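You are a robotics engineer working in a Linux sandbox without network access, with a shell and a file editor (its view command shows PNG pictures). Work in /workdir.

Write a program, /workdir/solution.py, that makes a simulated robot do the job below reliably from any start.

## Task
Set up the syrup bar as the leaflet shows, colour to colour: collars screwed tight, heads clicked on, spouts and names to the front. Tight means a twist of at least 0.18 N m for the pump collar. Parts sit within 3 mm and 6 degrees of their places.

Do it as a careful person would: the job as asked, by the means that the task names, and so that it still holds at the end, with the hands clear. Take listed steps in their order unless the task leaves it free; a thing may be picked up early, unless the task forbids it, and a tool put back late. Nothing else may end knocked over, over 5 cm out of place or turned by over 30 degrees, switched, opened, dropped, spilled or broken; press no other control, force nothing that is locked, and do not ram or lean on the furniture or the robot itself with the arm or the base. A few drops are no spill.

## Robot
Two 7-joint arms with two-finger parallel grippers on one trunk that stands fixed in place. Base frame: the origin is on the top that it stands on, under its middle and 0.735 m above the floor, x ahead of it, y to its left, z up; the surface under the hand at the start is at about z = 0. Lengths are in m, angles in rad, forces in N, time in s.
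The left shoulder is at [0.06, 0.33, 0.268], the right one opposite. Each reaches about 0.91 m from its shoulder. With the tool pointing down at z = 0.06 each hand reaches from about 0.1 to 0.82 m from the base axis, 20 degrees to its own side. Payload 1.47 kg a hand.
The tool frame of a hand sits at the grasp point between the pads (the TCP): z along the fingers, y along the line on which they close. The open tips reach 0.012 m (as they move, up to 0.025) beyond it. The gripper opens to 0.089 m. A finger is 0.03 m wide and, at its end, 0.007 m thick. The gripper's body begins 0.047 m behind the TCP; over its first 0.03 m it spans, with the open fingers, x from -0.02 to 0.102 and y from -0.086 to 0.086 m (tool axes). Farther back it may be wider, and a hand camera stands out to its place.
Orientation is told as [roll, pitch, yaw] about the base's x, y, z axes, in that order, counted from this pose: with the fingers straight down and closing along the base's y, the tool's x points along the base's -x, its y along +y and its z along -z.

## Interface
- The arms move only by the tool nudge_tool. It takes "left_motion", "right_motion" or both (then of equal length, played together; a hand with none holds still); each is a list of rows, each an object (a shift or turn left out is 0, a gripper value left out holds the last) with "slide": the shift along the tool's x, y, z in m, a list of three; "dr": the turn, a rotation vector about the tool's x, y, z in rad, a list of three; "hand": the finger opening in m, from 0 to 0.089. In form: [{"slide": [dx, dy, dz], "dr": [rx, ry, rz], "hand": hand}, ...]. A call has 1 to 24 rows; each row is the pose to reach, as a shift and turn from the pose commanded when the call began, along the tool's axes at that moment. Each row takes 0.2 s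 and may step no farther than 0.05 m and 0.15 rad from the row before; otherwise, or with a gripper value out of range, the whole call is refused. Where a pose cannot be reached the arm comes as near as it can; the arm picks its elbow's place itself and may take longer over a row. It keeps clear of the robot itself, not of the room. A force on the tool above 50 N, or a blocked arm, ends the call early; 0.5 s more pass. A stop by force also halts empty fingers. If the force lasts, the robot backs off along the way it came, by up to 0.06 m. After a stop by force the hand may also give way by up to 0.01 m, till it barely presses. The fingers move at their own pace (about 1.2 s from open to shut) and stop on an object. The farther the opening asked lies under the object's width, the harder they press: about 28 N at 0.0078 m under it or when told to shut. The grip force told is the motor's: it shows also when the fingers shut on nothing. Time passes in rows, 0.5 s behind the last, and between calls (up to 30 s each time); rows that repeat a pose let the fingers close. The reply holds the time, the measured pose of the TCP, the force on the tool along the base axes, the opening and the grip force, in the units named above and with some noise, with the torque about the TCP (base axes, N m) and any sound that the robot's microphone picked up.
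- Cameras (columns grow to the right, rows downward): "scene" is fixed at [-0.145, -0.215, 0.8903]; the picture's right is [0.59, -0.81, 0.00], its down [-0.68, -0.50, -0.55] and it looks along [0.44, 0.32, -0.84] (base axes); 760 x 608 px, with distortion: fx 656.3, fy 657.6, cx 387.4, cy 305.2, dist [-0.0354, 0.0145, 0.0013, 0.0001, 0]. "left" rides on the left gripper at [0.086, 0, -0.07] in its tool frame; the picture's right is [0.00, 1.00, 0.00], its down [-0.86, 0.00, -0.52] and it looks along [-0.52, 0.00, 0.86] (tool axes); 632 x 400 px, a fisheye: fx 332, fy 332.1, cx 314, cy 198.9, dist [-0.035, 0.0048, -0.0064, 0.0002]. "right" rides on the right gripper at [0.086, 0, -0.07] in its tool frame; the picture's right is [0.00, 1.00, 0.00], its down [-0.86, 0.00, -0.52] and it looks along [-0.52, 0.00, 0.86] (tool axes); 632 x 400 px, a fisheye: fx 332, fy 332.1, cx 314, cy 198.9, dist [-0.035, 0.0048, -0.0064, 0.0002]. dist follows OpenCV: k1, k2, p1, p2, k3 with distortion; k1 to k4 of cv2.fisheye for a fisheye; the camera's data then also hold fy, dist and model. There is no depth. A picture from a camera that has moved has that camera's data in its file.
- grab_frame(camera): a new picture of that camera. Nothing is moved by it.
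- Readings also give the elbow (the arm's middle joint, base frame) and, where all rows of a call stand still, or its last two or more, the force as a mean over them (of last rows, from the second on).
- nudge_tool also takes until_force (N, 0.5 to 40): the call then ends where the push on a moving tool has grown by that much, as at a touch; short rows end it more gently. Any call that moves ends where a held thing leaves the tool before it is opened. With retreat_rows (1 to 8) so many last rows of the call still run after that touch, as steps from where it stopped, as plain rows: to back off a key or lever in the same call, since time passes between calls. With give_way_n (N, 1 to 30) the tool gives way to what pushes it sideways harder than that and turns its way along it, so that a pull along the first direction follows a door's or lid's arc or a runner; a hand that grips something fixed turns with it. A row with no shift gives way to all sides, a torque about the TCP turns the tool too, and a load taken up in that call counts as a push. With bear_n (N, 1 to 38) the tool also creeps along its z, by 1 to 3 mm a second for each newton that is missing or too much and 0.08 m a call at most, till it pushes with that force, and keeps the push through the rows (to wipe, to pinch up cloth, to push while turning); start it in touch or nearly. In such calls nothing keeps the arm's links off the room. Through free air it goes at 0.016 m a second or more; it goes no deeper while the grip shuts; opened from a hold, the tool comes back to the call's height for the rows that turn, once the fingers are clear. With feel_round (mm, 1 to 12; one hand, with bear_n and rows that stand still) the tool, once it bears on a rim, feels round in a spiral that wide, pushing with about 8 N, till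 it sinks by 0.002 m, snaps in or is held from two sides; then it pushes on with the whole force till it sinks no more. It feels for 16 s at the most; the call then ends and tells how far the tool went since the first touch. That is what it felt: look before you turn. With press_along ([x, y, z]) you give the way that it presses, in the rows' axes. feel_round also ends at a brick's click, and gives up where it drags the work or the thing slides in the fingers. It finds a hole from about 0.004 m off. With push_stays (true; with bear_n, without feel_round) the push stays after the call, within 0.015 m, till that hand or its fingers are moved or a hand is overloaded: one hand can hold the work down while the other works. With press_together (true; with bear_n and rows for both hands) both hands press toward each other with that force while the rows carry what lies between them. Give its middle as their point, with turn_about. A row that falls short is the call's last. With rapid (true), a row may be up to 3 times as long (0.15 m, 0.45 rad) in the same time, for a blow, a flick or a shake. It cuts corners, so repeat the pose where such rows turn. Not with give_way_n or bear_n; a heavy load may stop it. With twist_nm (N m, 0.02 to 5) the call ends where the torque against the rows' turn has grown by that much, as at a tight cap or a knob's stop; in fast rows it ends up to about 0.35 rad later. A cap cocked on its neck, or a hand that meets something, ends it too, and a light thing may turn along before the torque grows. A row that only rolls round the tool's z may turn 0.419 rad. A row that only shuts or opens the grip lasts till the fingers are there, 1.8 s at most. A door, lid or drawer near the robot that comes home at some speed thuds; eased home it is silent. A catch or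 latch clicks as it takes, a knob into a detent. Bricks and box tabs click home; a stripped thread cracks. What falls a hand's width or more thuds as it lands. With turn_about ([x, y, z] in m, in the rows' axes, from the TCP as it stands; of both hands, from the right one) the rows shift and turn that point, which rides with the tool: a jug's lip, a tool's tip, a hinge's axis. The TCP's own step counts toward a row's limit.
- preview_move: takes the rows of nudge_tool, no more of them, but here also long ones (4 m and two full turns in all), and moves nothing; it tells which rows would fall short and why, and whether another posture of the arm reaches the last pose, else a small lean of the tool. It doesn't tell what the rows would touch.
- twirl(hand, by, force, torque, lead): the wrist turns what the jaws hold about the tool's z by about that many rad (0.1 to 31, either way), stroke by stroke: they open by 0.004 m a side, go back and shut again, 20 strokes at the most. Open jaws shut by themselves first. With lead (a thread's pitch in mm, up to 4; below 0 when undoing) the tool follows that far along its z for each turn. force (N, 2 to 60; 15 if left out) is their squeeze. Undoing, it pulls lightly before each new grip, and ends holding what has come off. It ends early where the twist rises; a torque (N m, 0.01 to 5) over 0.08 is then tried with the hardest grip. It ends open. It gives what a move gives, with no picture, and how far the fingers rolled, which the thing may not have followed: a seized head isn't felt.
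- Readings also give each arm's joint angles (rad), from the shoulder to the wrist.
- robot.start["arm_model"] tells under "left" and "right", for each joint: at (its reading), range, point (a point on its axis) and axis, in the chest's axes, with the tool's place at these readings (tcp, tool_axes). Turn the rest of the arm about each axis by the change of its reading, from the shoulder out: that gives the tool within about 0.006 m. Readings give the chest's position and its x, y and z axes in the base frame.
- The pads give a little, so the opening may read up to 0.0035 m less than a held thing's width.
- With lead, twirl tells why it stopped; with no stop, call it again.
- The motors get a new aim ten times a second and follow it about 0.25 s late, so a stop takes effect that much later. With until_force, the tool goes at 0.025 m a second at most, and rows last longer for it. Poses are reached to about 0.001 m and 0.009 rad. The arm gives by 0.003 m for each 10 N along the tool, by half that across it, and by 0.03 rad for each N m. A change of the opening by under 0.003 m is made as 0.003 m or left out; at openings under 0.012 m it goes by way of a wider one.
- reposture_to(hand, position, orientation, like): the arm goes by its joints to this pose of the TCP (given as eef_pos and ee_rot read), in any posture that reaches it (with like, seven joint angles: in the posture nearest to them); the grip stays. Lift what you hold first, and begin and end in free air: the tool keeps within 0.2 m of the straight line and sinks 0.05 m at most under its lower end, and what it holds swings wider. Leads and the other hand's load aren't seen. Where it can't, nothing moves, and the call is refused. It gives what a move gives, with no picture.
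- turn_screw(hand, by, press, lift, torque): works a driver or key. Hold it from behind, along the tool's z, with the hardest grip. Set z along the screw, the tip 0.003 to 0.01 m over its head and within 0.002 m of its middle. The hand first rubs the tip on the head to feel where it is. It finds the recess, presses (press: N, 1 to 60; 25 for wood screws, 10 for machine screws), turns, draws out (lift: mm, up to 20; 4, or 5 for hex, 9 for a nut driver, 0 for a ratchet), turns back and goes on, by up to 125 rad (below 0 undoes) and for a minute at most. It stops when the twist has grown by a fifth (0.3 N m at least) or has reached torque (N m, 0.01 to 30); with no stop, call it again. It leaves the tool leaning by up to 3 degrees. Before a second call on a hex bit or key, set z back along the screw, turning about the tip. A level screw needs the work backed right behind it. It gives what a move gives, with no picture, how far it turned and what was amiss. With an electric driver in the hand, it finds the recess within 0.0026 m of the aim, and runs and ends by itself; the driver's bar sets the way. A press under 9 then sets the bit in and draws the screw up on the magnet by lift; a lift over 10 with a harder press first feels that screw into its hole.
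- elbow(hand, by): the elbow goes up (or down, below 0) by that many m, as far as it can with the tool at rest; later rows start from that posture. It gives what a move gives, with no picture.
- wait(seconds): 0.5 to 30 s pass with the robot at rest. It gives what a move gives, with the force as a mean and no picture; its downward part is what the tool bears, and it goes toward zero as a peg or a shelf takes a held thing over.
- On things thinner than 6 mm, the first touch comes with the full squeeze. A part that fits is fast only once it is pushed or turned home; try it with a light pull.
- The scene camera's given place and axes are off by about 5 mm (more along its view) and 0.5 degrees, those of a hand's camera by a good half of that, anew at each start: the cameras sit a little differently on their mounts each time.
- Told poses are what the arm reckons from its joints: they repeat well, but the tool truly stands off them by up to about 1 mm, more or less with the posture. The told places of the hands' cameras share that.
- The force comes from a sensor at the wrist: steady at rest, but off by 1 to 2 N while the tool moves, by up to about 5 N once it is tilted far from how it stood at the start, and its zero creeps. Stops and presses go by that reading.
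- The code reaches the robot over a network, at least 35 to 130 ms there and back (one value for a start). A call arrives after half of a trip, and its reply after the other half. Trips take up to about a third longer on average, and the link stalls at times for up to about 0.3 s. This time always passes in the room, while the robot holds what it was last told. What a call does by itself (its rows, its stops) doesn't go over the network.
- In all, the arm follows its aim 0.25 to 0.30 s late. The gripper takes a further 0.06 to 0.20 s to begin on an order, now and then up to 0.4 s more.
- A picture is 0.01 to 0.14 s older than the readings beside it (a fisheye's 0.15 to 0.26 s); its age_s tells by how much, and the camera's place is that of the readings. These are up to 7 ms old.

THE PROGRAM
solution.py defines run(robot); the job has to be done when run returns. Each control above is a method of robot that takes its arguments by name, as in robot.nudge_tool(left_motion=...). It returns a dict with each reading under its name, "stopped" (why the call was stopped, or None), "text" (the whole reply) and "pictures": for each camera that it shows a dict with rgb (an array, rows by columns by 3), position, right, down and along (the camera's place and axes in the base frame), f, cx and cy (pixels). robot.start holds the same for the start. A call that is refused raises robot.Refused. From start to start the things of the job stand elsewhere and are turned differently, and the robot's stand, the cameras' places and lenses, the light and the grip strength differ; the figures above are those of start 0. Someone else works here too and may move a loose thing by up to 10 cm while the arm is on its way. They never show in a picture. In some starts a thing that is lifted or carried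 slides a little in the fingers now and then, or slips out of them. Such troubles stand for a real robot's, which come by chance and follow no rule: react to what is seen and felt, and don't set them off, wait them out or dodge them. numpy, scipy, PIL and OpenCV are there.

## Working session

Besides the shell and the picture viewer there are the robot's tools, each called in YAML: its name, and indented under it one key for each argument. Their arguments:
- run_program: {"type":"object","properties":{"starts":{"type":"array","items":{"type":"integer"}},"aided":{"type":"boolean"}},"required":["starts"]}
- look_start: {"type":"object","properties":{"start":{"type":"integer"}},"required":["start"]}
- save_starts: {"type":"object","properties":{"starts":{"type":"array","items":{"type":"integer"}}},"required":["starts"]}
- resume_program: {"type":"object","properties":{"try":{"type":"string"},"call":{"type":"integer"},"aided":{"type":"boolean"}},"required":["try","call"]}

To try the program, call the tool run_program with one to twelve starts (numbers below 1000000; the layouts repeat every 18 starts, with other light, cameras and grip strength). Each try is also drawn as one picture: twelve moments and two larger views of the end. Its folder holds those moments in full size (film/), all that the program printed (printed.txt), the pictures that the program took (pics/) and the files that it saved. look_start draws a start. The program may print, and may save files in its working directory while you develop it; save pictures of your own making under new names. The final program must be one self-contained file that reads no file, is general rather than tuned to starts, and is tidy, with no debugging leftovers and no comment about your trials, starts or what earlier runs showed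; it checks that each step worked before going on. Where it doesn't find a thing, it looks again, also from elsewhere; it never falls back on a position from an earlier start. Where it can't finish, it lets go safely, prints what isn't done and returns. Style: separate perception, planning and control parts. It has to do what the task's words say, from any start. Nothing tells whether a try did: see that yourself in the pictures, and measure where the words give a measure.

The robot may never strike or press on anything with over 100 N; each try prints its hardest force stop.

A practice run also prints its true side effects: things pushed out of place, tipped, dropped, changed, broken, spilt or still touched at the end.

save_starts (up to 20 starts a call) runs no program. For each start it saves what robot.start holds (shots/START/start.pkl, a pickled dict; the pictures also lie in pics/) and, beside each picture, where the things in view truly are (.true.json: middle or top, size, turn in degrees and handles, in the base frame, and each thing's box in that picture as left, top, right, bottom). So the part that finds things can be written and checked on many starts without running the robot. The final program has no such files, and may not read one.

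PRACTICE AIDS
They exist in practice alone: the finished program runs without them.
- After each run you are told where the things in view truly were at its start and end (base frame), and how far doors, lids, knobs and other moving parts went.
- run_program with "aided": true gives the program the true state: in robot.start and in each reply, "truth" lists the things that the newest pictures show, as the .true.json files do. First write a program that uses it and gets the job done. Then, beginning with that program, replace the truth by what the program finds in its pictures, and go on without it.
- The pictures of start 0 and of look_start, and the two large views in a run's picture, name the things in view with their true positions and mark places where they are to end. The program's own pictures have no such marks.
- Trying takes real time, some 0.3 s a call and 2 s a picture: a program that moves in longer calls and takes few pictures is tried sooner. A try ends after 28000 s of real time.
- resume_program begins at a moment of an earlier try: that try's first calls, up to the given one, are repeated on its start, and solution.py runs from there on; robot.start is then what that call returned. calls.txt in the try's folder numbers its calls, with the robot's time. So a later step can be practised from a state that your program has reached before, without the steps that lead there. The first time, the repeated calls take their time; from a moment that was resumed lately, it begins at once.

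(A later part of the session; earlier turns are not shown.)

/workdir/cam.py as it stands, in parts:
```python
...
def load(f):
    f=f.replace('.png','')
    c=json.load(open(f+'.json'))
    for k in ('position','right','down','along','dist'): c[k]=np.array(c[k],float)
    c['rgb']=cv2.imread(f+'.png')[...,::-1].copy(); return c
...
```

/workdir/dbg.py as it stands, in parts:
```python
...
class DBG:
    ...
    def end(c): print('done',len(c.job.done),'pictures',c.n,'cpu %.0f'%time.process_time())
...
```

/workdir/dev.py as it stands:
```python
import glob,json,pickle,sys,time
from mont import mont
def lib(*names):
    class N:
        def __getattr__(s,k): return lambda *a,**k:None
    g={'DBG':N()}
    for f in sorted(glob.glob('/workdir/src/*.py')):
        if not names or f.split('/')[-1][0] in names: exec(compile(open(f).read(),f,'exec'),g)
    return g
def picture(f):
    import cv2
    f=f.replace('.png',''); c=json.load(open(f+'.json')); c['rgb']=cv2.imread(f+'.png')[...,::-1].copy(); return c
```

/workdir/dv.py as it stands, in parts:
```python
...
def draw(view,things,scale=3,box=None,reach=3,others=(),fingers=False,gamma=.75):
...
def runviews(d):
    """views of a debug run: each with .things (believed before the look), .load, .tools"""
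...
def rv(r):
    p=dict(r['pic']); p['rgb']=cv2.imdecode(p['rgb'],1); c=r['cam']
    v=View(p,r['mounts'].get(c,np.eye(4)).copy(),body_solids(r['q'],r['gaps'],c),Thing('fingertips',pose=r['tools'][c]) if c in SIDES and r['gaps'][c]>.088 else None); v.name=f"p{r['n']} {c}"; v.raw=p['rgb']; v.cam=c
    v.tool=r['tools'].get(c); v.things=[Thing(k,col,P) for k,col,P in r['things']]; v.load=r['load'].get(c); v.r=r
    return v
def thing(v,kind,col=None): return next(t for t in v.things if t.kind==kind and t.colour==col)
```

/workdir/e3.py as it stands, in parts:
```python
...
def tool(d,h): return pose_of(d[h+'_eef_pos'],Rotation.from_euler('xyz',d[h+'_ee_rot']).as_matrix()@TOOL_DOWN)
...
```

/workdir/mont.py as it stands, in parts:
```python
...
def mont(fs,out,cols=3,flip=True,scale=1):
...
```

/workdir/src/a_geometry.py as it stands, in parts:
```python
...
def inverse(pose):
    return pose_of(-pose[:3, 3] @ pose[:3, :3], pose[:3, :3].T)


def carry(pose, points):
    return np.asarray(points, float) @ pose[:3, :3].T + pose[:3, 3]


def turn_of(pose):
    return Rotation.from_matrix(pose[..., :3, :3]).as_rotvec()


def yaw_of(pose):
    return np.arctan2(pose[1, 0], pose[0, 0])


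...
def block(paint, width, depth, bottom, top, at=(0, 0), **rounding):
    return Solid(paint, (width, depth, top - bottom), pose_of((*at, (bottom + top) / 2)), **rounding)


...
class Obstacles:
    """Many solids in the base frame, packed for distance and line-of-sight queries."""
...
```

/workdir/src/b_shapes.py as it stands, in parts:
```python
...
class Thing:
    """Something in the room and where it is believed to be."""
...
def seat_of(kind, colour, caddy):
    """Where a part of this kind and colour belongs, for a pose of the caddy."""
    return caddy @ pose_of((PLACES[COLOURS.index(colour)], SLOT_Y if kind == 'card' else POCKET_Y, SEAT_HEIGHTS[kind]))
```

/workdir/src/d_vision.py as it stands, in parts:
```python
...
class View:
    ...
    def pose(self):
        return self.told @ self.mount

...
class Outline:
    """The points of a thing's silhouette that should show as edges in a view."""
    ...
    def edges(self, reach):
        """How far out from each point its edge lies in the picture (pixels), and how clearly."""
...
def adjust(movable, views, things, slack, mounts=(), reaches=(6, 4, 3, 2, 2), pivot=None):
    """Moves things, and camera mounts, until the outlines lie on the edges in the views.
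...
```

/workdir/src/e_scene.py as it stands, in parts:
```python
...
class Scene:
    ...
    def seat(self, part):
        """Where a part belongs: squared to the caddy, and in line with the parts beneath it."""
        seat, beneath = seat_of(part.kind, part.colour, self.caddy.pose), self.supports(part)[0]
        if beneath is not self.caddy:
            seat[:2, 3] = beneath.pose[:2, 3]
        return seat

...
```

```bash
cd /workdir && n=$(grep -n "TOSSED green card" runs/027_start9/log.txt | cut -d: -f1); ./lg 027_start9 $n $((n+52)) | grep -v "MOVED\|fit caddy"; n=$(grep -n "TOSSED red card" runs/027_start6/log.txt | cut -d: -f1); ./lg 027_start6 $n $((n+40)) | grep -v "fit caddy"; grep -i -m3 refus runs/027_start8/calls.txt | cut -c1-400
```

```text
 1906 p227 TOSSED green card
 1906 p227 TROUBLE tossed green card
 1961 p238 spot green card [0.28 0.048 0.005] 0.37
 2008 p241 marks green card [0.3 0.42 0.3 0.11]
 2008 p241 found green card 0.9 [271. 30.4 1.5] 90 err [ 0.1 -0.1 -0.5] true -21.0 90
 2018 p242 fit green card 0.96/1.00 [270.6 29.7 1.5] -20.7 90.0 err [-0.2 -0.8 -0.5] true -21.0 90
 2029 p243 fit green card 0.97/1.00 [271.2 30.9 1.5] -20.7 90.0 err [ 0.4 0.5 -0.5] true -21.0 90
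 2032 p244 fit green card 0.96/1.00 [271.2 31. 1.5] -20.7 90.0 err [ 0.3 0.6 -0.5] true -21.0 90
 2034 p244 took green card l [287. 71.4 22.7] F [-1.7 0.3 2.5] gap 0.052
 2047 p246 shown green card 0.95/0.89 [303. -38.8 376.3] 28.1 135.2 err [-0.2 0.6 -0. ] true 29.0 135 inh [20.9 0.3 21.4]
 2047 p246 marks green card [0.44 0.04 0.03 0.05]
 2052 p247 shown green card 0.94/0.91 [302.9 -38.8 376.3] 28.2 134.1 err [-0.4 0.8 0.3] true 29.0 135 inh [20.9 0.3 21.4]
 2052 p247 marks green card [0.46 0.04 0.03 0.04]
 2058 p247 passed green card r [305.5 -42.1 379.6] F [-1.4 -1.6 0.4] gap 0.052
 2072 p249 shown green card 0.89/0.70 [338.9 -52.2 418. ] 0.2 101.9 err [-1.6 -2. 0.3] true 0.0 103 inh [ 0.8 -0.8 28.5]
 2072 p249 marks green card [0.3 0.15 0.08 0.05]
 2076 p250 shown green card 0.86/0.91 [340.8 -50.7 418.3] 0.9 102.6 err [ 0.1 -0.5 0.3] true 0.0 103 inh [ 0.8 -0.8 28.5]
 2076 p250 marks green card [0.31 0.14 0.07 0.06]
 2082 p250 passed green card l [339.9 -0.9 418.2] F [-0.8 0.1 0. ] gap 0.052
 2097 p253 shown green card 0.98/0.98 [269.2 89. 331.9] 51.8 0.8 err [-0.5 0. -0.1] true 52.0 1 inh [ 2.4 0.1 28.1]
 2097 p253 marks green card [0.42 0.3 0.07 0.3 ]
 2097 p253 held green card 1.00/0.00 [269.3 88.9 331.9] 51.7 0.8 err [-0.4 -0. -0.1] true 52.0 1 inh [ 2.4 0.1 28.1]
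 2100 p254 held green card 1.00/0.00 [183.7 169.8 228.5] 104.7 0.2 err [-0.2 -0.2 -0.5] true 105.0 1 inh [ 2. -0. 27.8]
 2109 p255 held green card 1.00/0.00 [185.2 167.6 47.8] 104.7 0.3 err [-0.9 -0.4 -0.2] true 105.0 1 inh [ 2.8 -0.3 27.6]
 2111 p255 over green card l [196.8 169.9 92. ] F [-1.2 -0.3 -0.2] gap 0.052
 2112 p255 down 15.7 True green card l [196.6 170.4 87.9] F [-1.1 -0.1 0.4] gap 0.052
 2114 p256 held green card 1.00/0.00 [183.7 167.3 47.8] 104.7 0.1 err [-0.3 0.3 -0.2] true 105.0 1 inh [ 2. 0.4 27.8]
 2116 p256 over green card l [196.6 170.2 92.4] F [-1.2 -0.1 -0.1] gap 0.052
 2117 p256 down 15.9 True green card l [197. 170. 87.9] F [-1.3 0. 0.1] gap 0.052
 2119 p257 held green card 1.00/0.00 [184. 167.5 48.1] 104.6 0.1 err [-0.1 -0.5 0.1] true 105.0 1 inh [ 2.2 -0.2 28. ]
 2121 p257 over green card l [197.3 170.1 92.3] F [-1.5 -0.4 -0.4] gap 0.052
 2122 p257 down 16.0 True green card l [197.3 170.1 88. ] F [-1.1 -0.1 0.3] gap 0.052
 2124 p258 held green card 1.00/0.00 [185.6 167.4 48.1] 105.0 0.1 err [-0.5 -0.5 0.1] true 105.0 1 inh [ 2.6 -0.2 27.7]
 2126 p258 over green card l [195.1 169.6 91.9] F [-1.3 -0.3 -0.1] gap 0.052
 2127 p258 down 16.0 True green card l [195.5 169.6 87.9] F [-1.1 -0.3 0.4] gap 0.052
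 2128 p258 TROUBLE the green card does not go in
 2139 p261 shown green card 0.98/0.98 [269.6 87.9 331.9] 51.6 0.6 err [-0.3 0.1 -0.1] true 52.0 1 inh [ 2. 0.1 28.1]
 2139 p261 marks green card [0.42 0.3 0.07 0.3 ]
 2139 p261 held green card 1.00/0.00 [269.7 87.9 331.9] 51.5 0.6 err [-0.2 0.1 -0.1] true 52.0 1 inh [ 2. 0.1 28.1]
 2143 p262 held green card 1.00/0.00 [184.2 167.5 228.4] 104.6 0.1 err [-0.8 -0.5 0.4] true 105.0 1 inh [ 2.6 -0.3 28.2]
 2152 p263 held green card 0.98/0.00 [184.5 167.6 48.1] 104.5 0.1 err [-0.5 -0.3 0.1] true 105.0 1 inh [ 2.3 0. 28.1]
 1687 p211 TOSSED red card
 1687 p211 TROUBLE tossed red card
 1741 p222 spot red card [ 0.428 -0.176 0.02 ] 0.35
 1793 p225 marks red card [0.3 0.92 0.3 0.07]
 1793 p225 found red card 0.74 [ 415.7 -171.2 17.4] 90 err [-0.1 -0. -0.4] true -105.0 90
 1809 p226 fit red card 0.94/1.00 [ 415.9 -171. 17.4] -104.7 89.6 err [ 0.2 0.1 -0.4] true -105.0 90
 1819 p227 fit red card 0.80/1.00 [ 416.1 -171. 17.4] -104.7 89.6 err [ 0.4 0.1 -0.4] true -105.0 90
 1822 p227 TROUBLE the right hand did not get through: stopped in row 8 (right hand): the force on the tool changed by as much as was asked; the commanded pose now lies o
 1832 p228 fit red card 0.90/1.00 [ 414.8 -171.2 17.4] -104.7 89.6 err [ 0. -0.1 -0.4] true -105.0 90
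 1832 p228 TROUBLE there is no room for the hand at the red card
 1843 p229 fit red card 0.12/1.00 [ 413.2 -171. 17.4] -104.7 89.6 err [-1.6 0.2 -0.4] true -105.0 90
 1843 p229 TROUBLE not where it was: red card
 1896 p240 spot red card [ 0.428 -0.176 0.02 ] 0.35
 1948 p243 marks red card [0.3 0.94 0.3 0.07]
 1948 p243 found red card 0.74 [ 414.7 -171. 17.1] 90 err [-0.1 0.1 -0.7] true -105.0 90
 1961 p244 fit red card 0.92/1.00 [ 414.6 -170.8 17.1] -104.9 89.5 err [-0.2 0.3 -0.7] true -105.0 90
 1971 p245 fit red card 0.95/1.00 [ 414.6 -171.7 17.1] -104.9 89.5 err [-0.2 -0.7 -0.7] true -105.0 90
 1974 p246 fit red card 0.92/0.97 [ 414.6 -172. 17.1] -104.9 89.5 err [-0.2 -0.9 -0.7] true -105.0 90
 1976 p246 took red card r [ 436.3 -179.3 39.9] F [-0.6 -0.7 3.7] gap 0.0459
 1977 p246 MOVED red name card [0.438, -0.177, 0.018] -> [0.437, -0.177, 0.047] -105.0 90
 1979 p246 MOVED red name card [0.437, -0.177, 0.047] -> [0.437, -0.178, 0.242] -105.0 90
 1984 p246 MOVED red name card [0.437, -0.178, 0.242] -> [0.294, -0.032, 0.333] 179.0 130
 1990 p248 shown red card 0.27/0.40 [282. -7.8 359.5] 173.2 130.9 err [-5.3 8.1 11.5] true 179.0 130 inh [ 3.4 -0.2 21.3]
 1990 p248 marks red card [0.81 0.3 0.14 0.3 ]
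 1994 p249 shown red card 0.32/0.30 [281.8 -9.9 360.6] 179.0 136.2 err [-4.6 8.1 11. ] true 179.0 130 inh [ 3.4 -0.2 21.3]
 1994 p249 marks red card [0.55 0.3 0.3 0.3 ]
 2000 p249 passed red card l [279.7 -6.3 365. ] F [-2.5 0.7 0.7] gap 0.0501
 2001 p249 MOVED red name card [0.294, -0.032, 0.333] -> [0.304, -0.001, 0.011] -175.0 77
 2001 p249 MOVED red pump head [0.354, -0.007, 0.012] -> [0.368, -0.006, 0.02] -84.0 41
 2001 p249 reply stopped in row 1 (left hand): the held thing left the tool; the commanded pose is now the measured one {'heard': 'thud'}
 2005 p249 MOVED red name card [0.304, -0.001, 0.011] -> [0.303, -0.001, 0.002] -170.0 90
 2005 p249 MOVED red pump head [0.368, -0.006, 0.02] -> [0.411, 0.026, 0.021] -96.0 83
 2024 p251 TROUBLE the red card is not seen in the fingers
 2084 p262 spot red card [0.304 0. 0.005] 0.55
 2133 p265 marks red card [0.3 0.1 0.3 0.09]
 2133 p265 found red card 0.91 [298.2 21.1 1.5] 90 err [-0.7 -0.6 -0.5] true -170.0 90
 2133 p265 spot red head [0.412 0.016 0.02 ] 0.5
 2186 p268 found red head 0.73 [400.5 11.7 10.7] 83 err [-0.6 -0.5 0.3] true -96.0 83
 2196 p269 fit red card 0.87/1.00 [297.2 21. 1.5] 10.3 90.0 err [-1.7 -0.6 -0.5] true -170.0 90
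 2206 p270 fit red card 0.87/1.00 [297.9 21.2 1.5] 10.3 90.0 err [-1. -0.5 -0.5] true -170.0 90
 2209 p271 fit red card 0.89/1.00 [297.8 21.2 1.5] 10.3 90.0 err [-1.1 -0.4 -0.5] true -170.0 90
```

```bash
cd /workdir && grep "fit caddy" runs/027_start9/log.txt | sed 's/  */ /g' | head -22; grep survey runs/027_start9/log.txt; cat > x.py <<'E'
from dv import *
R={r['n']:r for r in runviews('027_start9')}; ims=[]
for n in (254,255):
    v=rv(R[n]); c=thing(rv(R[n+1]),'caddy'); ims.append(draw(v,[c],2,others=[t for t in v.things if t.kind!='caddy']))
mont(ims,'v/a.png',1,False)
E
python3 x.py
```

```text
 322 p40 fit caddy 0.62/1.00 [166.2 80.9 0. ] 105.1 0.0 err [-0.8 -2.1 0. ] true 105.0 0
 332 p41 fit caddy 0.73/0.87 [165.9 81.1 0. ] 105.0 0.0 err [-1.1 -1.9 0. ] true 105.0 0
 1125 p147 fit caddy 0.68/0.61 [167.5 81.8 0. ] 105.0 0.0 err [ 0.5 -1.2 0. ] true 105.0 0
 1135 p148 fit caddy 0.78/0.43 [167.4 82. 0. ] 104.9 0.0 err [ 0.4 -1. 0. ] true 105.0 0
 2100 p254 fit caddy 0.74/0.39 [167.4 80.4 0. ] 104.7 0.0 err [ 0.4 -2.6 0. ] true 105.0 0
 2109 p255 fit caddy 0.58/0.80 [167. 80.1 0. ] 104.8 0.0 err [-0. -2.9 0. ] true 105.0 0
 2114 p256 fit caddy 0.58/0.82 [167. 80.1 0. ] 104.8 0.0 err [-0. -2.9 0. ] true 105.0 0
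 2119 p257 fit caddy 0.58/0.81 [166.9 80.1 0. ] 104.8 0.0 err [-0.1 -2.9 0. ] true 105.0 0
 2124 p258 fit caddy 0.58/0.83 [167.1 80.1 0. ] 104.7 0.0 err [ 0.1 -2.9 0. ] true 105.0 0
 2143 p262 fit caddy 0.74/0.40 [167.3 80.1 0. ] 104.8 0.0 err [ 0.3 -2.9 0. ] true 105.0 0
 2152 p263 fit caddy 0.58/0.82 [166.8 80. 0. ] 104.9 0.0 err [-0.2 -3. 0. ] true 105.0 0
 2157 p264 fit caddy 0.58/0.75 [167. 80. 0.] 104.8 0.0 err [-0. -3. 0.] true 105.0 0
 2162 p265 fit caddy 0.57/0.82 [166.9 80. 0. ] 104.8 0.0 err [-0.1 -3. 0. ] true 105.0 0
 2167 p266 fit caddy 0.58/0.83 [166.9 80. 0. ] 104.8 0.0 err [-0.1 -3. 0. ] true 105.0 0
 2172 p267 fit caddy 0.58/0.82 [166.9 80. 0. ] 104.9 0.0 err [-0.1 -3. 0. ] true 105.0 0
 2178 p268 fit caddy 0.56/0.83 [167. 80. 0.] 104.7 0.0 err [-0. -3. 0.] true 105.0 0
 2183 p269 fit caddy 0.59/0.82 [166.9 80. 0. ] 104.8 0.0 err [-0.1 -3. 0. ] true 105.0 0
 2188 p270 fit caddy 0.58/0.83 [167.1 80. 0. ] 104.7 0.0 err [ 0.1 -3. 0. ] true 105.0 0
 2193 p271 fit caddy 0.53/0.82 [166.3 80.1 0. ] 105.4 0.0 err [-0.7 -2.9 0. ] true 105.0 0
 2199 p272 fit caddy 0.58/0.80 [166.8 80.1 0. ] 104.8 0.0 err [-0.2 -2.9 0. ] true 105.0 0
 2218 p276 fit caddy 0.75/0.41 [167.4 80.1 0. ] 104.7 0.0 err [ 0.4 -2.9 0. ] true 105.0 0
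 2227 p277 fit caddy 0.58/0.82 [167. 79.9 0. ] 104.7 0.0 err [-0. -3.1 0. ] true 105.0 0
   63 p13  survey [] [array([2.8, 1. , 0.7]), array([ 0. ,  0.7, -4. ])]
```

View /workdir/v/a.png

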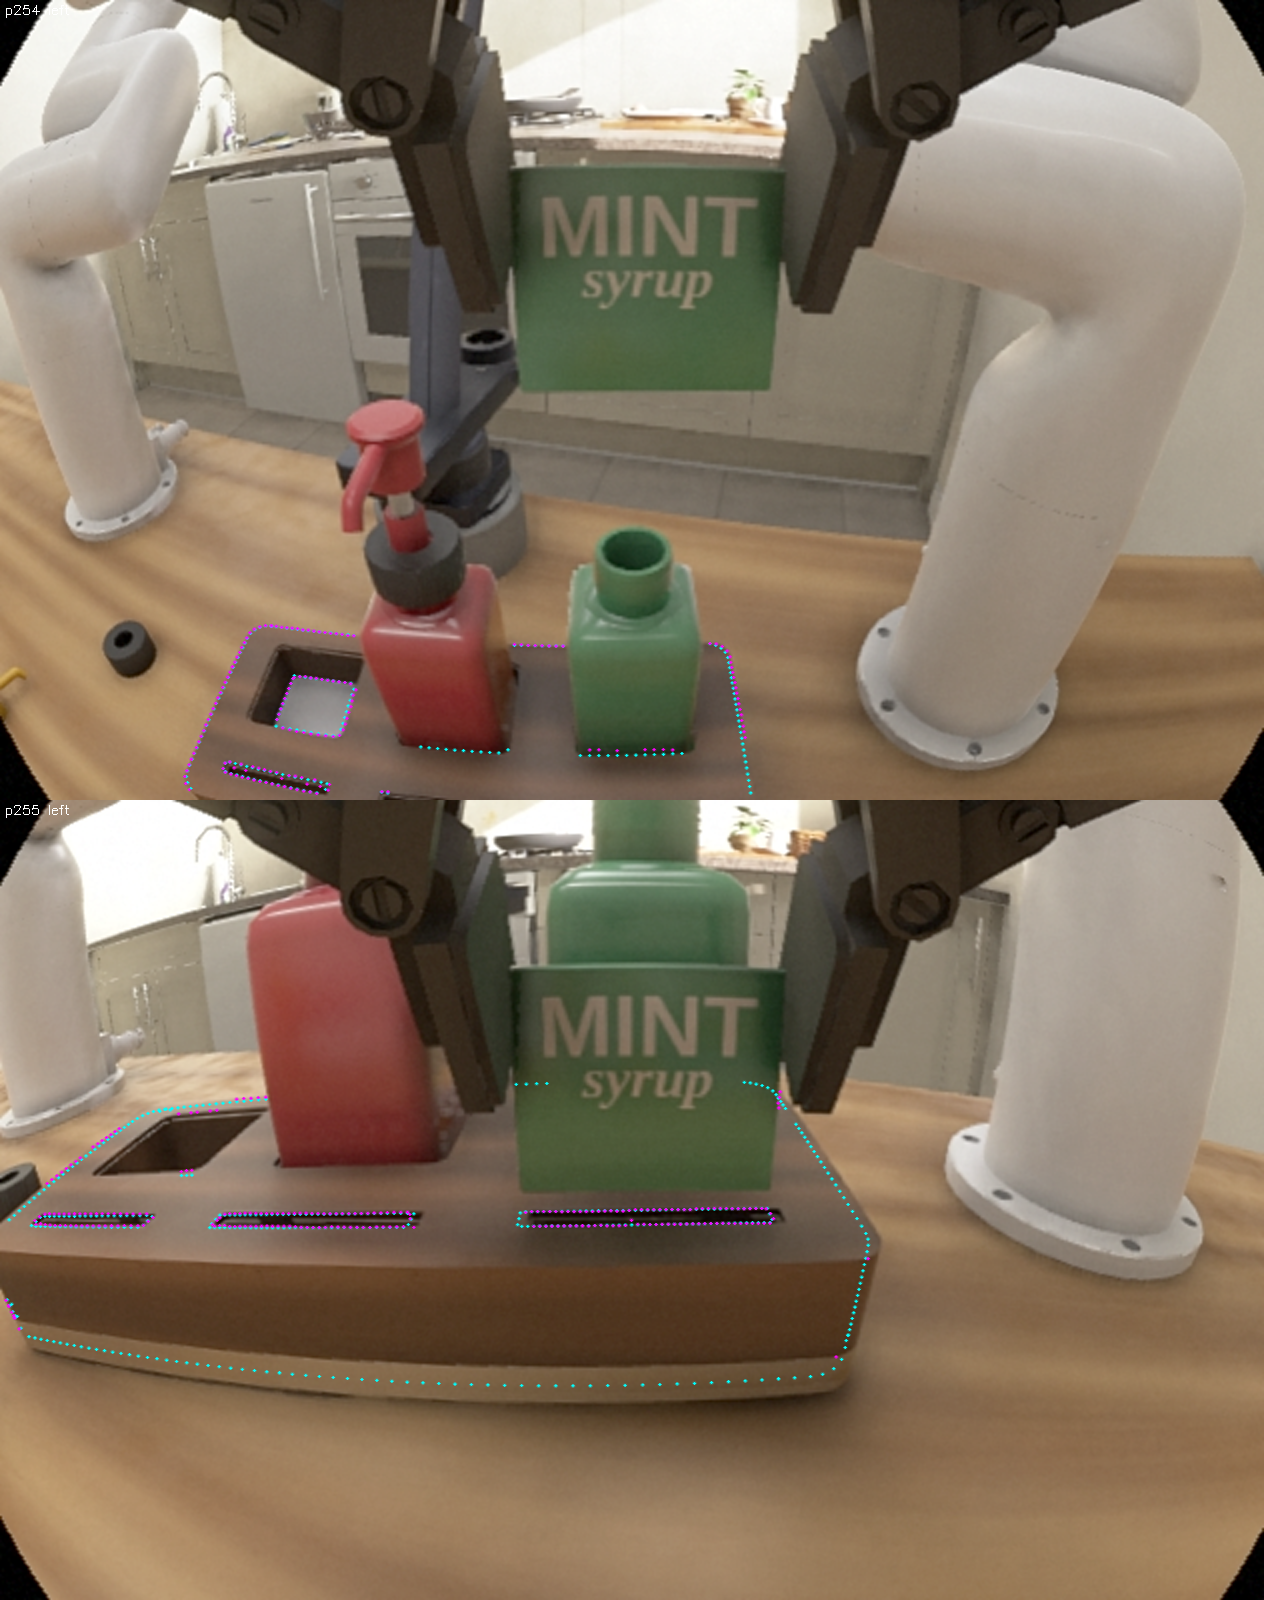

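```bash
cd /workdir && cat > x.py <<'E'
from dv import *
import re
out=[]
for f in sorted(glob.glob('runs/02[0-37]_*/log.txt')):
    run=f.split('/')[1]; L=[re.match(r' *\d+ p(\d+) +down (\S+) \w+ (\w+) card',l) for l in open(f)]; L=[m.groups() for m in L if m]
    if not L: continue
    try: R={r['n']:r for r in runviews(run)}
    except Exception as e: continue
    seen={}
    for n,d,col in L:
        seen.setdefault(col,[]).append((int(n),float(d)))
    for col,T in seen.items():
        n=T[0][0]
        if n in R and n+1 in R and n-1 in R: out.append((run,col,T,R[n-1],R[n],R[n+1]['things']))
pickle.dump(out,open('/tmp/cards.pkl','wb')); print(len(out))
E
python3 x.py; cat > x2.py <<'E'
from dv import *
ims=[];E=[]
for run,col,T,r0,r,things in pickle.load(open('/tmp/cards.pkl','rb')):
    v=rv(r); c=things[0][2]; seat=seat_of('card',col,c)
    s=Thing('none'); s.solids=[block('shade',.0555,.006,.016,.0162)]+[block('shade',.001,.005,.016,.0162,(x,0)) for x in(-.0273,.0273)]
    for e in s.solids[1:]: e.least_points=60
    s.pose=seat.copy(); adjust([s],[v],[],(.003,.003,0,0,0,.02),reaches=(6,4,3,2),pivot=seat); e=inverse(seat)@s.pose
    k=next((i for i,(n,d) in enumerate(T) if d<8),99); E.append((*e[:2,3]*1000,np.degrees(yaw_of(e)),k))
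    if k or abs(e[0,3])>.0007: print(run,col,np.round(E[-1],2)); ims.append(draw(v,[s],3,460)[130:330])
E=np.array(E); print(len(E),E[E[:,3]==0].mean(0),E[E[:,3]==0].std(0)); mont(ims[:24],'v/a.png',4,False)
E
python3 x2.py
```

```text
35
023_start121 green [-0.44  0.01  0.02  1.  ]
023_start121 red [-0.75  0.05  0.12  0.  ]
023_start151 yellow [0.64 0.11 0.21 8.  ]
023_start151 green [ 0.76  0.   -0.15  8.  ]
023_start162 red [ 1.3  -0.06 -0.13  8.  ]
023_start162 yellow [ 0.57  0.13 -0.08  1.  ]
023_start162 green [ 0.6  -0.02  0.01  1.  ]
023_start165 green [-0.33 -0.05  0.27  1.  ]
023_start165 yellow [0.13 0.03 0.06 6.  ]
023_start168 green [0.85 0.02 0.04 0.  ]
023_start169 yellow [-0.82  0.12  0.18  0.  ]
023_start169 red [-0.71  0.31 -0.11  0.  ]
023_start176 yellow [-1.3  -0.    0.05  0.  ]
023_start176 red [-1.59  0.03 -0.11  1.  ]
023_start177 yellow [ 0.24 -0.02  0.12  1.  ]
023_start179 green [-0.37  0.06 -0.11  1.  ]
027_start12 green [ 1.22 -0.03  0.18  2.  ]
027_start9 green [ 2.36 -0.04  0.01 99.  ]
35 [-0.15  0.06  0.03  0.  ] [0.56 0.09 0.11 0.  ]
```

View /workdir/v/a.png

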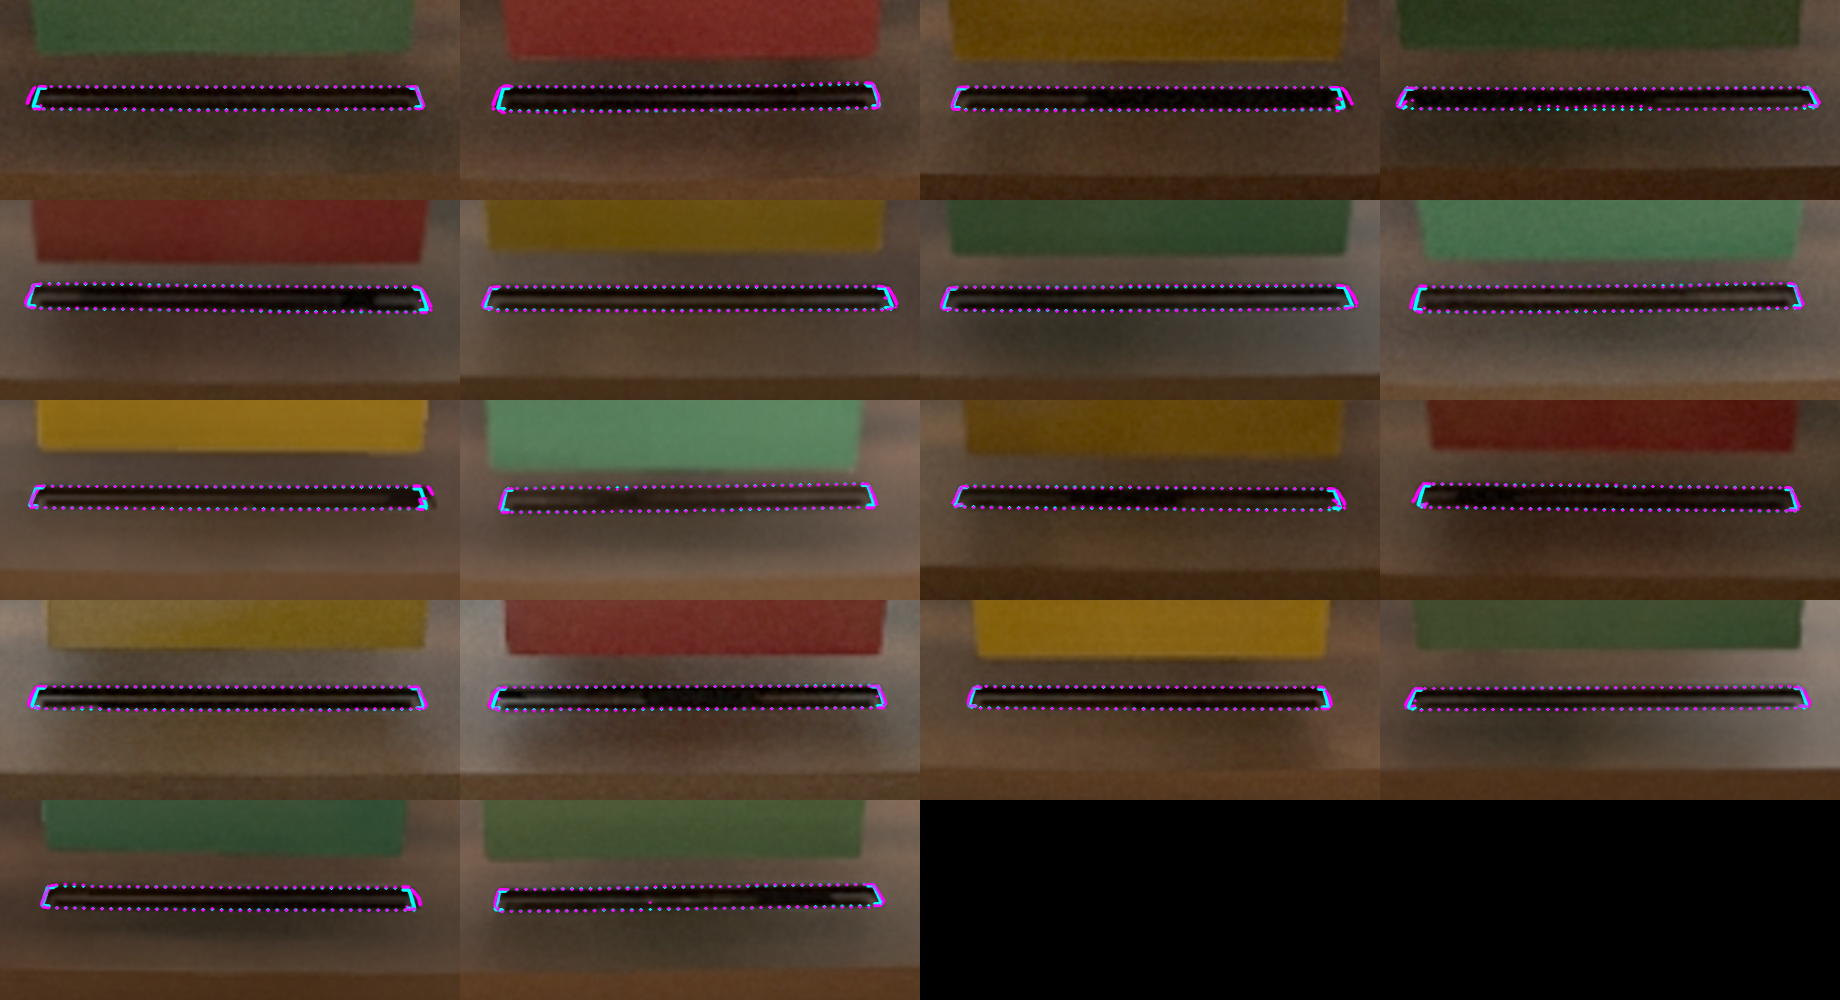

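```bash
cd /workdir && cat > x2.py <<'E'
from dv import *
ims=[];E=[]
for run,col,T,r0,r,things in pickle.load(open('/tmp/cards.pkl','rb')):
    v=rv(r); c=things[0][2]; seat=seat_of('card',col,c); W=.0568
    s=Thing('none'); s.solids=[block('shade',W,.006,.016,.0162)]+[block('shade',.0002,.005,.016,.0162,(x*(W/2-.0001),0)) for x in(-1,1)]
    for e in s.solids[1:]: e.least_points=60
    s.pose=seat.copy(); adjust([s],[v],[],(.003,.003,0,0,0,.02),reaches=(8,6,4,3,2),pivot=seat); e=inverse(seat)@s.pose
    o=Outline(s,s.pose,v,Obstacles([])); d,w=o.edges(3); L=carry(inverse(s.pose),o.points); end=np.abs(L[:,0])>W/2-.0003
    card=Thing('card',col,v.tool@v.load[2]); c0=card.pose.copy(); adjust([card],[v],[],(.002,.002,.002,.02,.02,.02),reaches=(4,3,2),pivot=card.pose); ce=inverse(c0)@card.pose
    k=next((i for i,(n,d) in enumerate(T) if d<8),99); E.append((*e[:2,3]*1000,np.degrees(yaw_of(e)),k,np.average(d[end],weights=w[end]+1e-6),end.sum(),np.average(d[~end],weights=w[~end]),*ce[:3,3]*1000,*np.degrees(turn_of(ce))))
    if k or abs(e[0,3])>.0007: print(run,col,np.round(E[-1],2))
E=np.array(E); print(len(E),E[E[:,3]==0].mean(0),E[E[:,3]==0].std(0))
E
python3 x2.py
```

```text
023_start121 green [-0.9   0.01  0.    1.   -0.24 70.    0.05  0.26 -1.25  0.85  0.01 -0.01  0.03]
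023_start121 red [-1.03  0.06  0.11  0.   -0.36 70.    0.05 -0.03 -0.46  0.69 -0.27  0.08  0.09]
023_start151 yellow [ 1.21  0.1   0.22  8.   -0.01 70.   -0.   -0.38 -1.93  0.22  0.    0.09 -0.1 ]
023_start151 green [ 0.93 -0.09 -0.15  8.   -0.66 70.   -0.26 -0.44 -0.33 -0.01 -0.03 -0.03 -0.08]
023_start162 red [ 1.39 -0.09 -0.15  8.   -0.56 70.   -0.02  0.   -0.43 -0.12 -0.09  0.38 -0.06]
023_start162 yellow [ 0.82  0.11 -0.06  1.   -0.34 71.    0.22  0.11  0.82  0.06  0.2   0.03 -0.02]
023_start162 green [ 0.85 -0.04  0.04  1.   -0.36 70.    0.09 -0.11 -0.87  0.29  0.05  0.06 -0.08]
023_start165 green [-0.55 -0.05  0.25  1.   -0.5  70.   -0.04 -0.04  0.13 -0.02  0.03 -0.04 -0.11]
023_start165 yellow [ 0.95  0.04  0.09  6.    0.29 70.    0.07 -0.1   0.48  0.31  0.13  0.16  0.02]
023_start168 green [ 0.85 -0.    0.01  0.   -0.73 71.   -0.03 -0.2  -0.79  0.38 -0.37  0.22 -0.03]
023_start169 red [-0.97  0.3  -0.08  0.   -0.32 71.    0.04  0.13  0.38  0.87 -0.04  0.11  0.07]
023_start169 green [-0.73  0.1  -0.09  0.   -0.35 70.   -0.13 -0.32 -0.02  0.49 -0.   -0.14  0.02]
023_start174 red [ 0.8   0.03  0.24  0.   -0.44 70.    0.03  0.13 -0.39  0.1  -0.12  0.16  0.26]
023_start174 yellow [ 0.74 -0.08 -0.17  0.   -0.79 70.    0.08  0.08  0.67  0.03  0.05 -0.03 -0.08]
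023_start176 yellow [-1.4   0.    0.08  0.   -0.5  70.    0.03  0.19  0.39  0.6   0.09  0.12 -0.08]
023_start176 red [-1.68  0.02 -0.12  1.   -0.59 70.   -0.01 -0.09  0.03  0.62 -0.03 -0.01  0.03]
023_start177 yellow [ 0.4  -0.03  0.16  1.   -0.59 69.    0.03 -0.29 -0.48  0.52 -0.13  0.06 -0.08]
023_start179 green [-0.39  0.   -0.08  1.   -0.51 70.   -0.03 -0.09 -0.56  0.64 -0.11  0.05 -0.15]
027_start12 green [ 1.72 -0.02  0.2   2.   -0.22 70.    0.15 -0.32 -0.3   0.56 -0.06  0.59 -0.24]
027_start9 green [ 2.16 -0.06 -0.01 99.   -0.88 70.    0.01  0.24 -0.64  0.53 -0.08 -0.05 -0.12]
35 [-0.11  0.05  0.01  0.   -0.49 69.91  0.04 -0.01 -0.06  0.31 -0.04  0.03 -0.02] [0.62 0.08 0.12 0.   0.16 0.6  0.08 0.19 0.5  0.3  0.13 0.12 0.09]
```

```bash
cd /workdir && cat > tries.py <<'E'
import glob,re,sys,collections
C=collections.defaultdict(list)
for f in sorted(glob.glob(f'runs/{sys.argv[1]}_*/log.txt')):
    n=collections.defaultdict(list)
    for l in open(f):
        m=re.match(r' *\d+ p(\d+) +down (\S+) \w+ (\w+) (\w+)',l)
        if m: n[m[4],m[3]].append(float(m[2]))
    for (k,c),v in n.items(): C[k].append((len(v),f.split('/')[1],c,v))
for k,v in C.items():
    print(k,dict(collections.Counter(a[0] for a in v)))
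    for a in v:
        if a[0]>1 and (k!='card' or sys.argv[2:]): print('   ',*a)
E
python3 tries.py '02[37]'
```

```text
bottle {1: 44, 2: 5}
    2 023_start162 red [21.8, -0.2]
    2 023_start165 green [20.7, -0.3]
    2 023_start168 green [21.2, -0.6]
    2 023_start176 red [-2.1, 0.1]
    2 027_start15 green [22.7, 0.8]
pump {1: 45}
collar {1: 40, 15: 2}
    15 023_start121 green [38.2, 38.1, 38.8, 13.4, 13.9, 13.9, 14.1, 13.7, 14.1, 13.9, 39.0, 12.8, 13.9, 14.0, 6.1]
    15 023_start131 green [32.0, 32.1, 31.8, 32.1, 36.2, 36.1, 36.2, 36.1, 36.2, 36.0, 36.2, 36.2, 36.3, 36.2, 6.6]
head {1: 33, 2: 2, 13: 1, 4: 1, 3: 1}
    2 023_start165 green [9.0, 8.1]
    13 023_start170 yellow [9.3, 9.4, 11.7, 9.8, 9.0, 8.9, 11.2, 9.1, 9.8, 10.3, 10.2, 13.9, 8.1]
    4 023_start174 yellow [10.8, 11.1, 10.9, 7.9]
    2 023_start177 yellow [9.2, 8.0]
    3 027_start12 red [10.0, 8.8, 8.0]
card {1: 22, 2: 7, 9: 3, 7: 1, 3: 1, 48: 1}
```

```bash
cd /workdir && grep -h "down .* head" runs/02[37]_*/log.txt | awk '{printf "%s ",$4}'; echo; grep "yellow head" runs/023_start170/log.txt | grep -v "fit\|MOVED" | sed 's/  */ /g; s/ q \[.*//' | head -42 | cut -c1-150;  grep "green collar" runs/023_start121/log.txt | grep -v "fit\|MOVED\| over" | sed 's/  */ /g; s/ q \[.*//' | head -48 | cut -c1-150
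```

```text
6.6 6.2 7.8 6.7 6.3 6.1 6.3 8.5 6.2 6.5 6.4 9.0 8.1 5.8 6.8 8.1 5.3 6.2 6.3 9.3 9.4 11.7 9.8 9.0 8.9 11.2 9.1 9.8 10.3 10.2 13.9 8.1 6.0 6.2 10.8 11.1 10.9 7.9 5.9 5.6 6.1 5.5 6.4 6.3 6.9 9.2 8.0 6.7 6.8 6.9 10.0 8.8 8.0 6.4 6.7 7.2 6.4 
 941 p96 took yellow head r [ 297.3 -150.6 27.9] F [ 0.1 -0.3 -0.2] gap 0.0256
 949 p97 held yellow head 0.85/0.00 [176.7 150.5 220. ] 9.5 0.0 err [ 0.4 -0.3 0. ] true 9.0 0 inh [-15. -4.6 15.9]
 952 p98 held yellow head 0.87/0.00 [177.2 150.3 188. ] 7.3 0.1 err [ 0.2 -0.6 0.1] true 8.0 0 inh [-14.6 -5.1 16. ]
 954 p98 over yellow head r [176.7 150.5 212.3] F [-0.2 -0.2 -0.8] gap 0.0256
 957 p98 down 9.3 True yellow head r [177.5 151.6 204.2] F [-0.3 -0.3 0.1] gap 0.0256
 960 p99 held yellow head 0.87/0.00 [176.6 150.3 187.7] 9.2 0.1 err [ 0.2 -0.6 -0.3] true 10.0 0 inh [-14.9 -5. 15.6]
 961 p99 over yellow head r [177.5 151.4 212. ] F [-0.1 -0.1 -0.7] gap 0.0256
 964 p99 down 9.4 True yellow head r [177.3 152.1 204.2] F [ 0.1 -0.4 0.2] gap 0.0256
 967 p100 held yellow head 0.85/0.00 [178. 151.3 187.7] 9.6 0.4 err [ 0.6 -0.5 -0.3] true 10.0 0 inh [-14.6 -5.1 15.7]
 969 p100 over yellow head r [176.1 151.7 211.9] F [-0.1 0. -0.3] gap 0.0256
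 971 p100 down 11.7 True yellow head r [176.7 152.9 206.6] F [ 0.1 -0.3 -0.6] gap 0.0256
 974 p101 held yellow head 0.81/0.00 [177. 151.3 188.2] 8.1 0.4 err [ 0.3 -0.5 -0.7] true 9.0 2 inh [-15.3 -5.1 15.1]
 976 p101 over yellow head r [177.8 150.9 211.6] F [ 0.1 -0.3 -0.7] gap 0.0256
 979 p101 down 9.8 True yellow head r [176.6 151.2 204.5] F [ 0.3 -0.2 -0.2] gap 0.0256
 981 p101 TROUBLE <run_path>.Trouble: the yellow head does not go in
 999 p104 shown yellow head 0.75/0.78 [280.1 -80.7 352. ] -66.6 0.6 err [-0.5 -0.9 -0.8] true -67.0 2 inh [-15. -4.9 14.7]
 999 p104 held yellow head 0.95/0.00 [280.1 -80.7 352. ] -66.9 0.6 err [-0.5 -0.8 -0.9] true -67.0 2 inh [-15. -4.9 14.7]
 1014 p105 held yellow head 0.86/0.00 [177.3 150.8 219.5] 9.0 0.3 err [-0.1 -1. -0.5] true 9.0 1 inh [-15. -4. 15.2]
 1018 p106 held yellow head 0.85/0.00 [177.4 151.1 188.5] 7.9 0.4 err [-0.5 -0.8 -0.5] true 9.0 2 inh [-15.3 -4.2 15.3]
 1019 p106 over yellow head r [177. 151.8 212.8] F [-0.1 0. -0.3] gap 0.0256
 1022 p106 down 9.0 True yellow head r [177.1 152.6 203.9] F [ 0.2 -0.1 0.1] gap 0.0256
 1025 p107 held yellow head 0.84/0.00 [176.5 151.4 187.8] 8.9 0.2 err [ 0. -0.4 -1.2] true 10.0 1 inh [-15.3 -4.7 14.7]
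 1026 p107 over yellow head r [177.1 151.3 212.6] F [-0.2 0.2 -0.9] gap 0.0256
 1030 p107 down 8.9 True yellow head r [177.3 152.3 203.9] F [-0.2 -0.1 0.3] gap 0.0256
 1033 p108 held yellow head 0.82/0.00 [177.5 150.8 188.1] 8.7 0.3 err [-0.1 -1. -0.9] true 10.0 2 inh [-15.1 -4.5 14.9]
 1034 p108 over yellow head r [176.8 152.3 212.2] F [-0.1 0. -0.5] gap 0.0256
 1037 p108 down 11.2 True yellow head r [176.7 152.6 206.1] F [-0.4 0.1 -0.8] gap 0.0256
 1040 p109 held yellow head 0.79/0.00 [177. 151.4 189.2] 9.7 0.2 err [-0.3 -1.3 -0.8] true 10.0 5 inh [-15.4 -3.8 14.7]
 1041 p109 over yellow head r [177.1 152. 211. ] F [ 0.1 0. -0.6] gap 0.0256
 1044 p109 down 9.1 True yellow head r [177.5 151.9 203.7] F [-0.6 0. 0.1] gap 0.0256
 1047 p110 held yellow head 0.80/0.00 [178.3 150.1 187.7] 9.0 0.3 err [-0.2 -0.7 -1.4] true 9.0 5 inh [-16.1 -4.1 14. ]
 1049 p110 over yellow head r [175.9 153.1 212. ] F [-0.1 0.1 -0.7] gap 0.0256
 1052 p110 down 9.8 True yellow head r [176.5 153.2 204.3] F [-0.2 -0.3 -0.2] gap 0.0256
 1055 p111 held yellow head 0.68/0.00 [177.3 150.3 188.8] 10.3 0.2 err [ 0.1 -1.4 -2.2] true 10.0 7 inh [-15.8 -4. 13. ]
 1056 p111 over yellow head r [177.8 153.1 211.2] F [ 0. 0.1 -0.6] gap 0.0256
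 1059 p111 down 10.3 True yellow head r [177. 154.3 204.7] F [-0.6 -0.1 0.4] gap 0.0256
 1062 p112 held yellow head 0.54/0.00 [177.3 152. 188.5] 8.3 0.2 err [ 0.7 -0.9 -2.5] true 8.0 9 inh [-16.5 -4.6 12.5]
 1064 p112 over yellow head r [175.9 154.6 210.9] F [-0.2 0.4 -0.9] gap 0.0256
 1066 p112 down 10.2 True yellow head r [175.9 155. 204.4] F [-0.2 -0.4 0.7] gap 0.0252
 1070 p113 held yellow head 0.54/0.00 [176.8 152.1 188.4] 9.3 0.3 err [ 0.3 -1.6 -2.5] true 9.0 11 inh [-16.4 -3.7 12.3]
 1071 p113 over yellow head r [177.2 152.1 210.6] F [ 0.1 0.1 -0.7] gap 0.0252
 1073 p113 down 13.9 True yellow head r [177.6 152.1 207.9] F [ 0. 0.4 -0.6] gap 0.0252
 605 p66 took green collar l [ 202. -292.8 26.5] F [-0.7 0.4 0.3] gap 0.0367
 614 p67 held green collar 0.00/0.00 [396.6 67.5 224.5] -21.5 0.2 err [-0.4 0.5 -3.5] true -153.0 1 inh [-0.1 -0. 14. ]
 614 p67 TROUBLE <run_path>.Trouble: the green collar seems to have slipped in the fingers
 630 p70 shown green collar 0.22/0.47 [276.6 82.9 354.2] -10.8 3.7 err [-3.9 3.2 -2.8] true -142.0 0 inh [-0.5 0.1 14. ]
 630 p70 held green collar 0.54/0.00 [276.6 82.8 354.3] -10.8 3.7 err [-3.9 3.2 -2.8] true -142.0 0 inh [-0.5 0.1 14. ]
 634 p71 held green collar 0.47/0.00 [396.5 68.1 224.9] 38.5 0.2 err [-5.5 -0.9 -2.1] true -93.0 3 inh [-0. 0.2 14.4]
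 637 p72 held green collar 0.52/0.00 [397.7 68.1 188. ] 38.5 0.1 err [-5.3 -0.9 -2. ] true -93.0 3 inh [-0.3 0. 14.4]
 641 p72 down 38.2 True green collar l [403.6 69.7 186.5] F [-0.5 0.2 0.2] gap 0.0365
 644 p73 held green collar 0.48/0.00 [396.9 68.2 188.3] 38.5 0.1 err [-5.1 -0.8 -2.7] true -93.0 3 inh [-0.6 0. 13.7]
 647 p73 down 38.1 True green collar l [403.6 69.6 186.4] F [-0.6 0.4 0.1] gap 0.0365
 651 p74 held green collar 0.53/0.00 [397.1 68. 187.7] 38.5 0.1 err [-5.9 -1.1 -2.3] true -93.0 3 inh [ 0.3 0. 14. ]
 654 p74 down 38.8 True green collar l [405.7 69.4 187.1] F [-0.6 -0.1 0.6] gap 0.0365
 657 p75 held green collar 0.49/0.00 [398.3 68.7 188.1] 38.5 0.5 err [-5.6 -1.4 -1.9] true -93.0 4 inh [ 0. -0.2 14.3]
 664 p75 down 13.4 True green collar l [403.3 69.3 161.7] F [-0.9 0.7 0.7] gap 0.0365
 667 p75 TROUBLE <run_path>.Trouble: the green collar does not go in
 677 p78 shown green collar 0.43/0.48 [274.8 84.1 355.3] -10.8 1.3 err [-4. 2.9 -2.7] true -142.0 4 inh [-0.5 -0.2 13.3]
 677 p78 held green collar 0.55/0.00 [274.8 84.1 355.3] -10.8 1.3 err [-4. 2.9 -2.7] true -142.0 4 inh [-0.5 -0.2 13.3]
 681 p79 held green collar 0.55/0.00 [396.8 67.5 224.5] -81.1 0.2 err [ 1.8 5.6 -2.5] true 147.0 2 inh [ 0.4 -0.2 13.6]
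 684 p80 held green collar 0.55/0.00 [398.5 69.1 188.1] -81.6 0.3 err [ 2.5 5.1 -1.9] true 147.0 2 inh [ 0.3 0.6 14.2]
 691 p80 down 13.9 True green collar l [397.4 63.4 162. ] F [-0.8 0.4 0.4] gap 0.0365
 695 p81 held green collar 0.56/0.00 [399.2 69.4 188.1] -81.2 0.3 err [ 2.1 5.4 -1.9] true 147.0 3 inh [ 0.5 0.2 14.2]
 702 p81 down 13.9 True green collar l [397.7 62.5 162.1] F [-1.2 0.6 0.8] gap 0.0365
 706 p82 held green collar 0.58/0.00 [399.4 67.9 187.6] -81.3 0.1 err [ 2.4 4.9 -2.4] true 147.0 2 inh [-0. 0.5 13.6]
 712 p82 down 14.1 True green collar l [396.3 61.6 162.1] F [-1. 0.5 0.4] gap 0.0365
 716 p83 held green collar 0.55/0.00 [397.5 67.2 187.7] -81.3 0.4 err [ 2.6 5.2 -2.3] true 147.0 2 inh [ 0.4 0.8 13.8]
 722 p83 down 13.7 True green collar l [396.1 62.5 161.8] F [-0.9 0.7 0.4] gap 0.0365
 726 p84 held green collar 0.55/0.00 [397.9 68.4 188.3] -81.8 0.2 err [ 1.9 5.4 -1.7] true 147.0 2 inh [ 0.4 -0. 14.4]
 733 p84 down 14.1 True green collar l [396.2 61.6 162.2] F [-0.9 0.5 0.7] gap 0.0365
 737 p85 held green collar 0.55/0.00 [397.8 67.4 187.7] -80.0 0.1 err [ 1.8 5.4 -2.3] true 148.0 2 inh [ 0.3 0.1 13.8]
 744 p85 down 13.9 True green collar l [395.8 62.1 162. ] F [-1. 0.3 0.5] gap 0.0365
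 748 p86 held green collar 0.55/0.00 [396.9 68.1 188.1] -82.7 0.4 err [ 2. 5.2 -1.9] true 146.0 2 inh [-0.1 0.1 14. ]
 751 p86 down 39.0 True green collar l [395.3 60.3 186.8] F [-0.6 0.1 -0.2] gap 0.0365
 754 p87 held green collar 0.55/0.00 [396.6 66. 187.9] -81.3 0.2 err [ 2.6 5. -2.1] true 147.0 2 inh [ 0.1 0.8 13.9]
 762 p87 down 12.8 True green collar l [397.1 64.1 160.8] F [-0.8 0.5 0.8] gap 0.0365
 765 p88 held green collar 0.54/0.00 [398.8 69.4 188.8] -81.3 0.3 err [ 1.8 5.4 -2.2] true 147.0 2 inh [ 0.3 0. 13.9]
 772 p88 down 13.9 True green collar l [396.9 61.9 161.9] F [-1.4 -0.1 0.3] gap 0.0365
 776 p89 held green collar 0.54/0.00 [398.9 67.4 188.2] -83.8 0.4 err [ 2. 5.3 -1.8] true 145.0 3 inh [ 0.4 -0.1 14.4]
 783 p89 down 14.0 True green collar l [395.7 61.4 162.2] F [-1. 0.5 0.5] gap 0.0365
 786 p89 TROUBLE <run_path>.Trouble: the green collar does not go in
 837 p91 found green collar [0. 0.53] [ 201.8 -293.5 -0. ] 0 err [ 0.8 0.5 -0. ] true -129.0 0
 869 p94 took green collar l [ 200.4 -294.2 27.2] F [-0.7 0. 0.2] gap 0.0367
 877 p95 held green collar 1.00/0.00 [398.7 66.4 224.7] 98.4 0.1 err [ 0.7 -0.7 -0.3] true -31.0 0 inh [ 0.8 -0.7 17.8]
 881 p96 held green collar 1.00/0.00 [396.7 67.3 187.8] 98.9 0.1 err [ 0.7 -0.7 -0.2] true -31.0 0 inh [ 0.8 -0.7 17.7]
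 888 p96 down 6.1 True green collar l [396.9 66.2 156. ] F [-0.4 0. 0.5] gap 0.0367
 939 p96 twirl the twist at the wrist rose to the torque asked for 12.654 None green collar l [396.9 68.8 150.3] F [-0.6 -0.1 0.2] gap 0.0553
 942 p97 verify [0.2 2.1 0.4] 0.3 green collar
```

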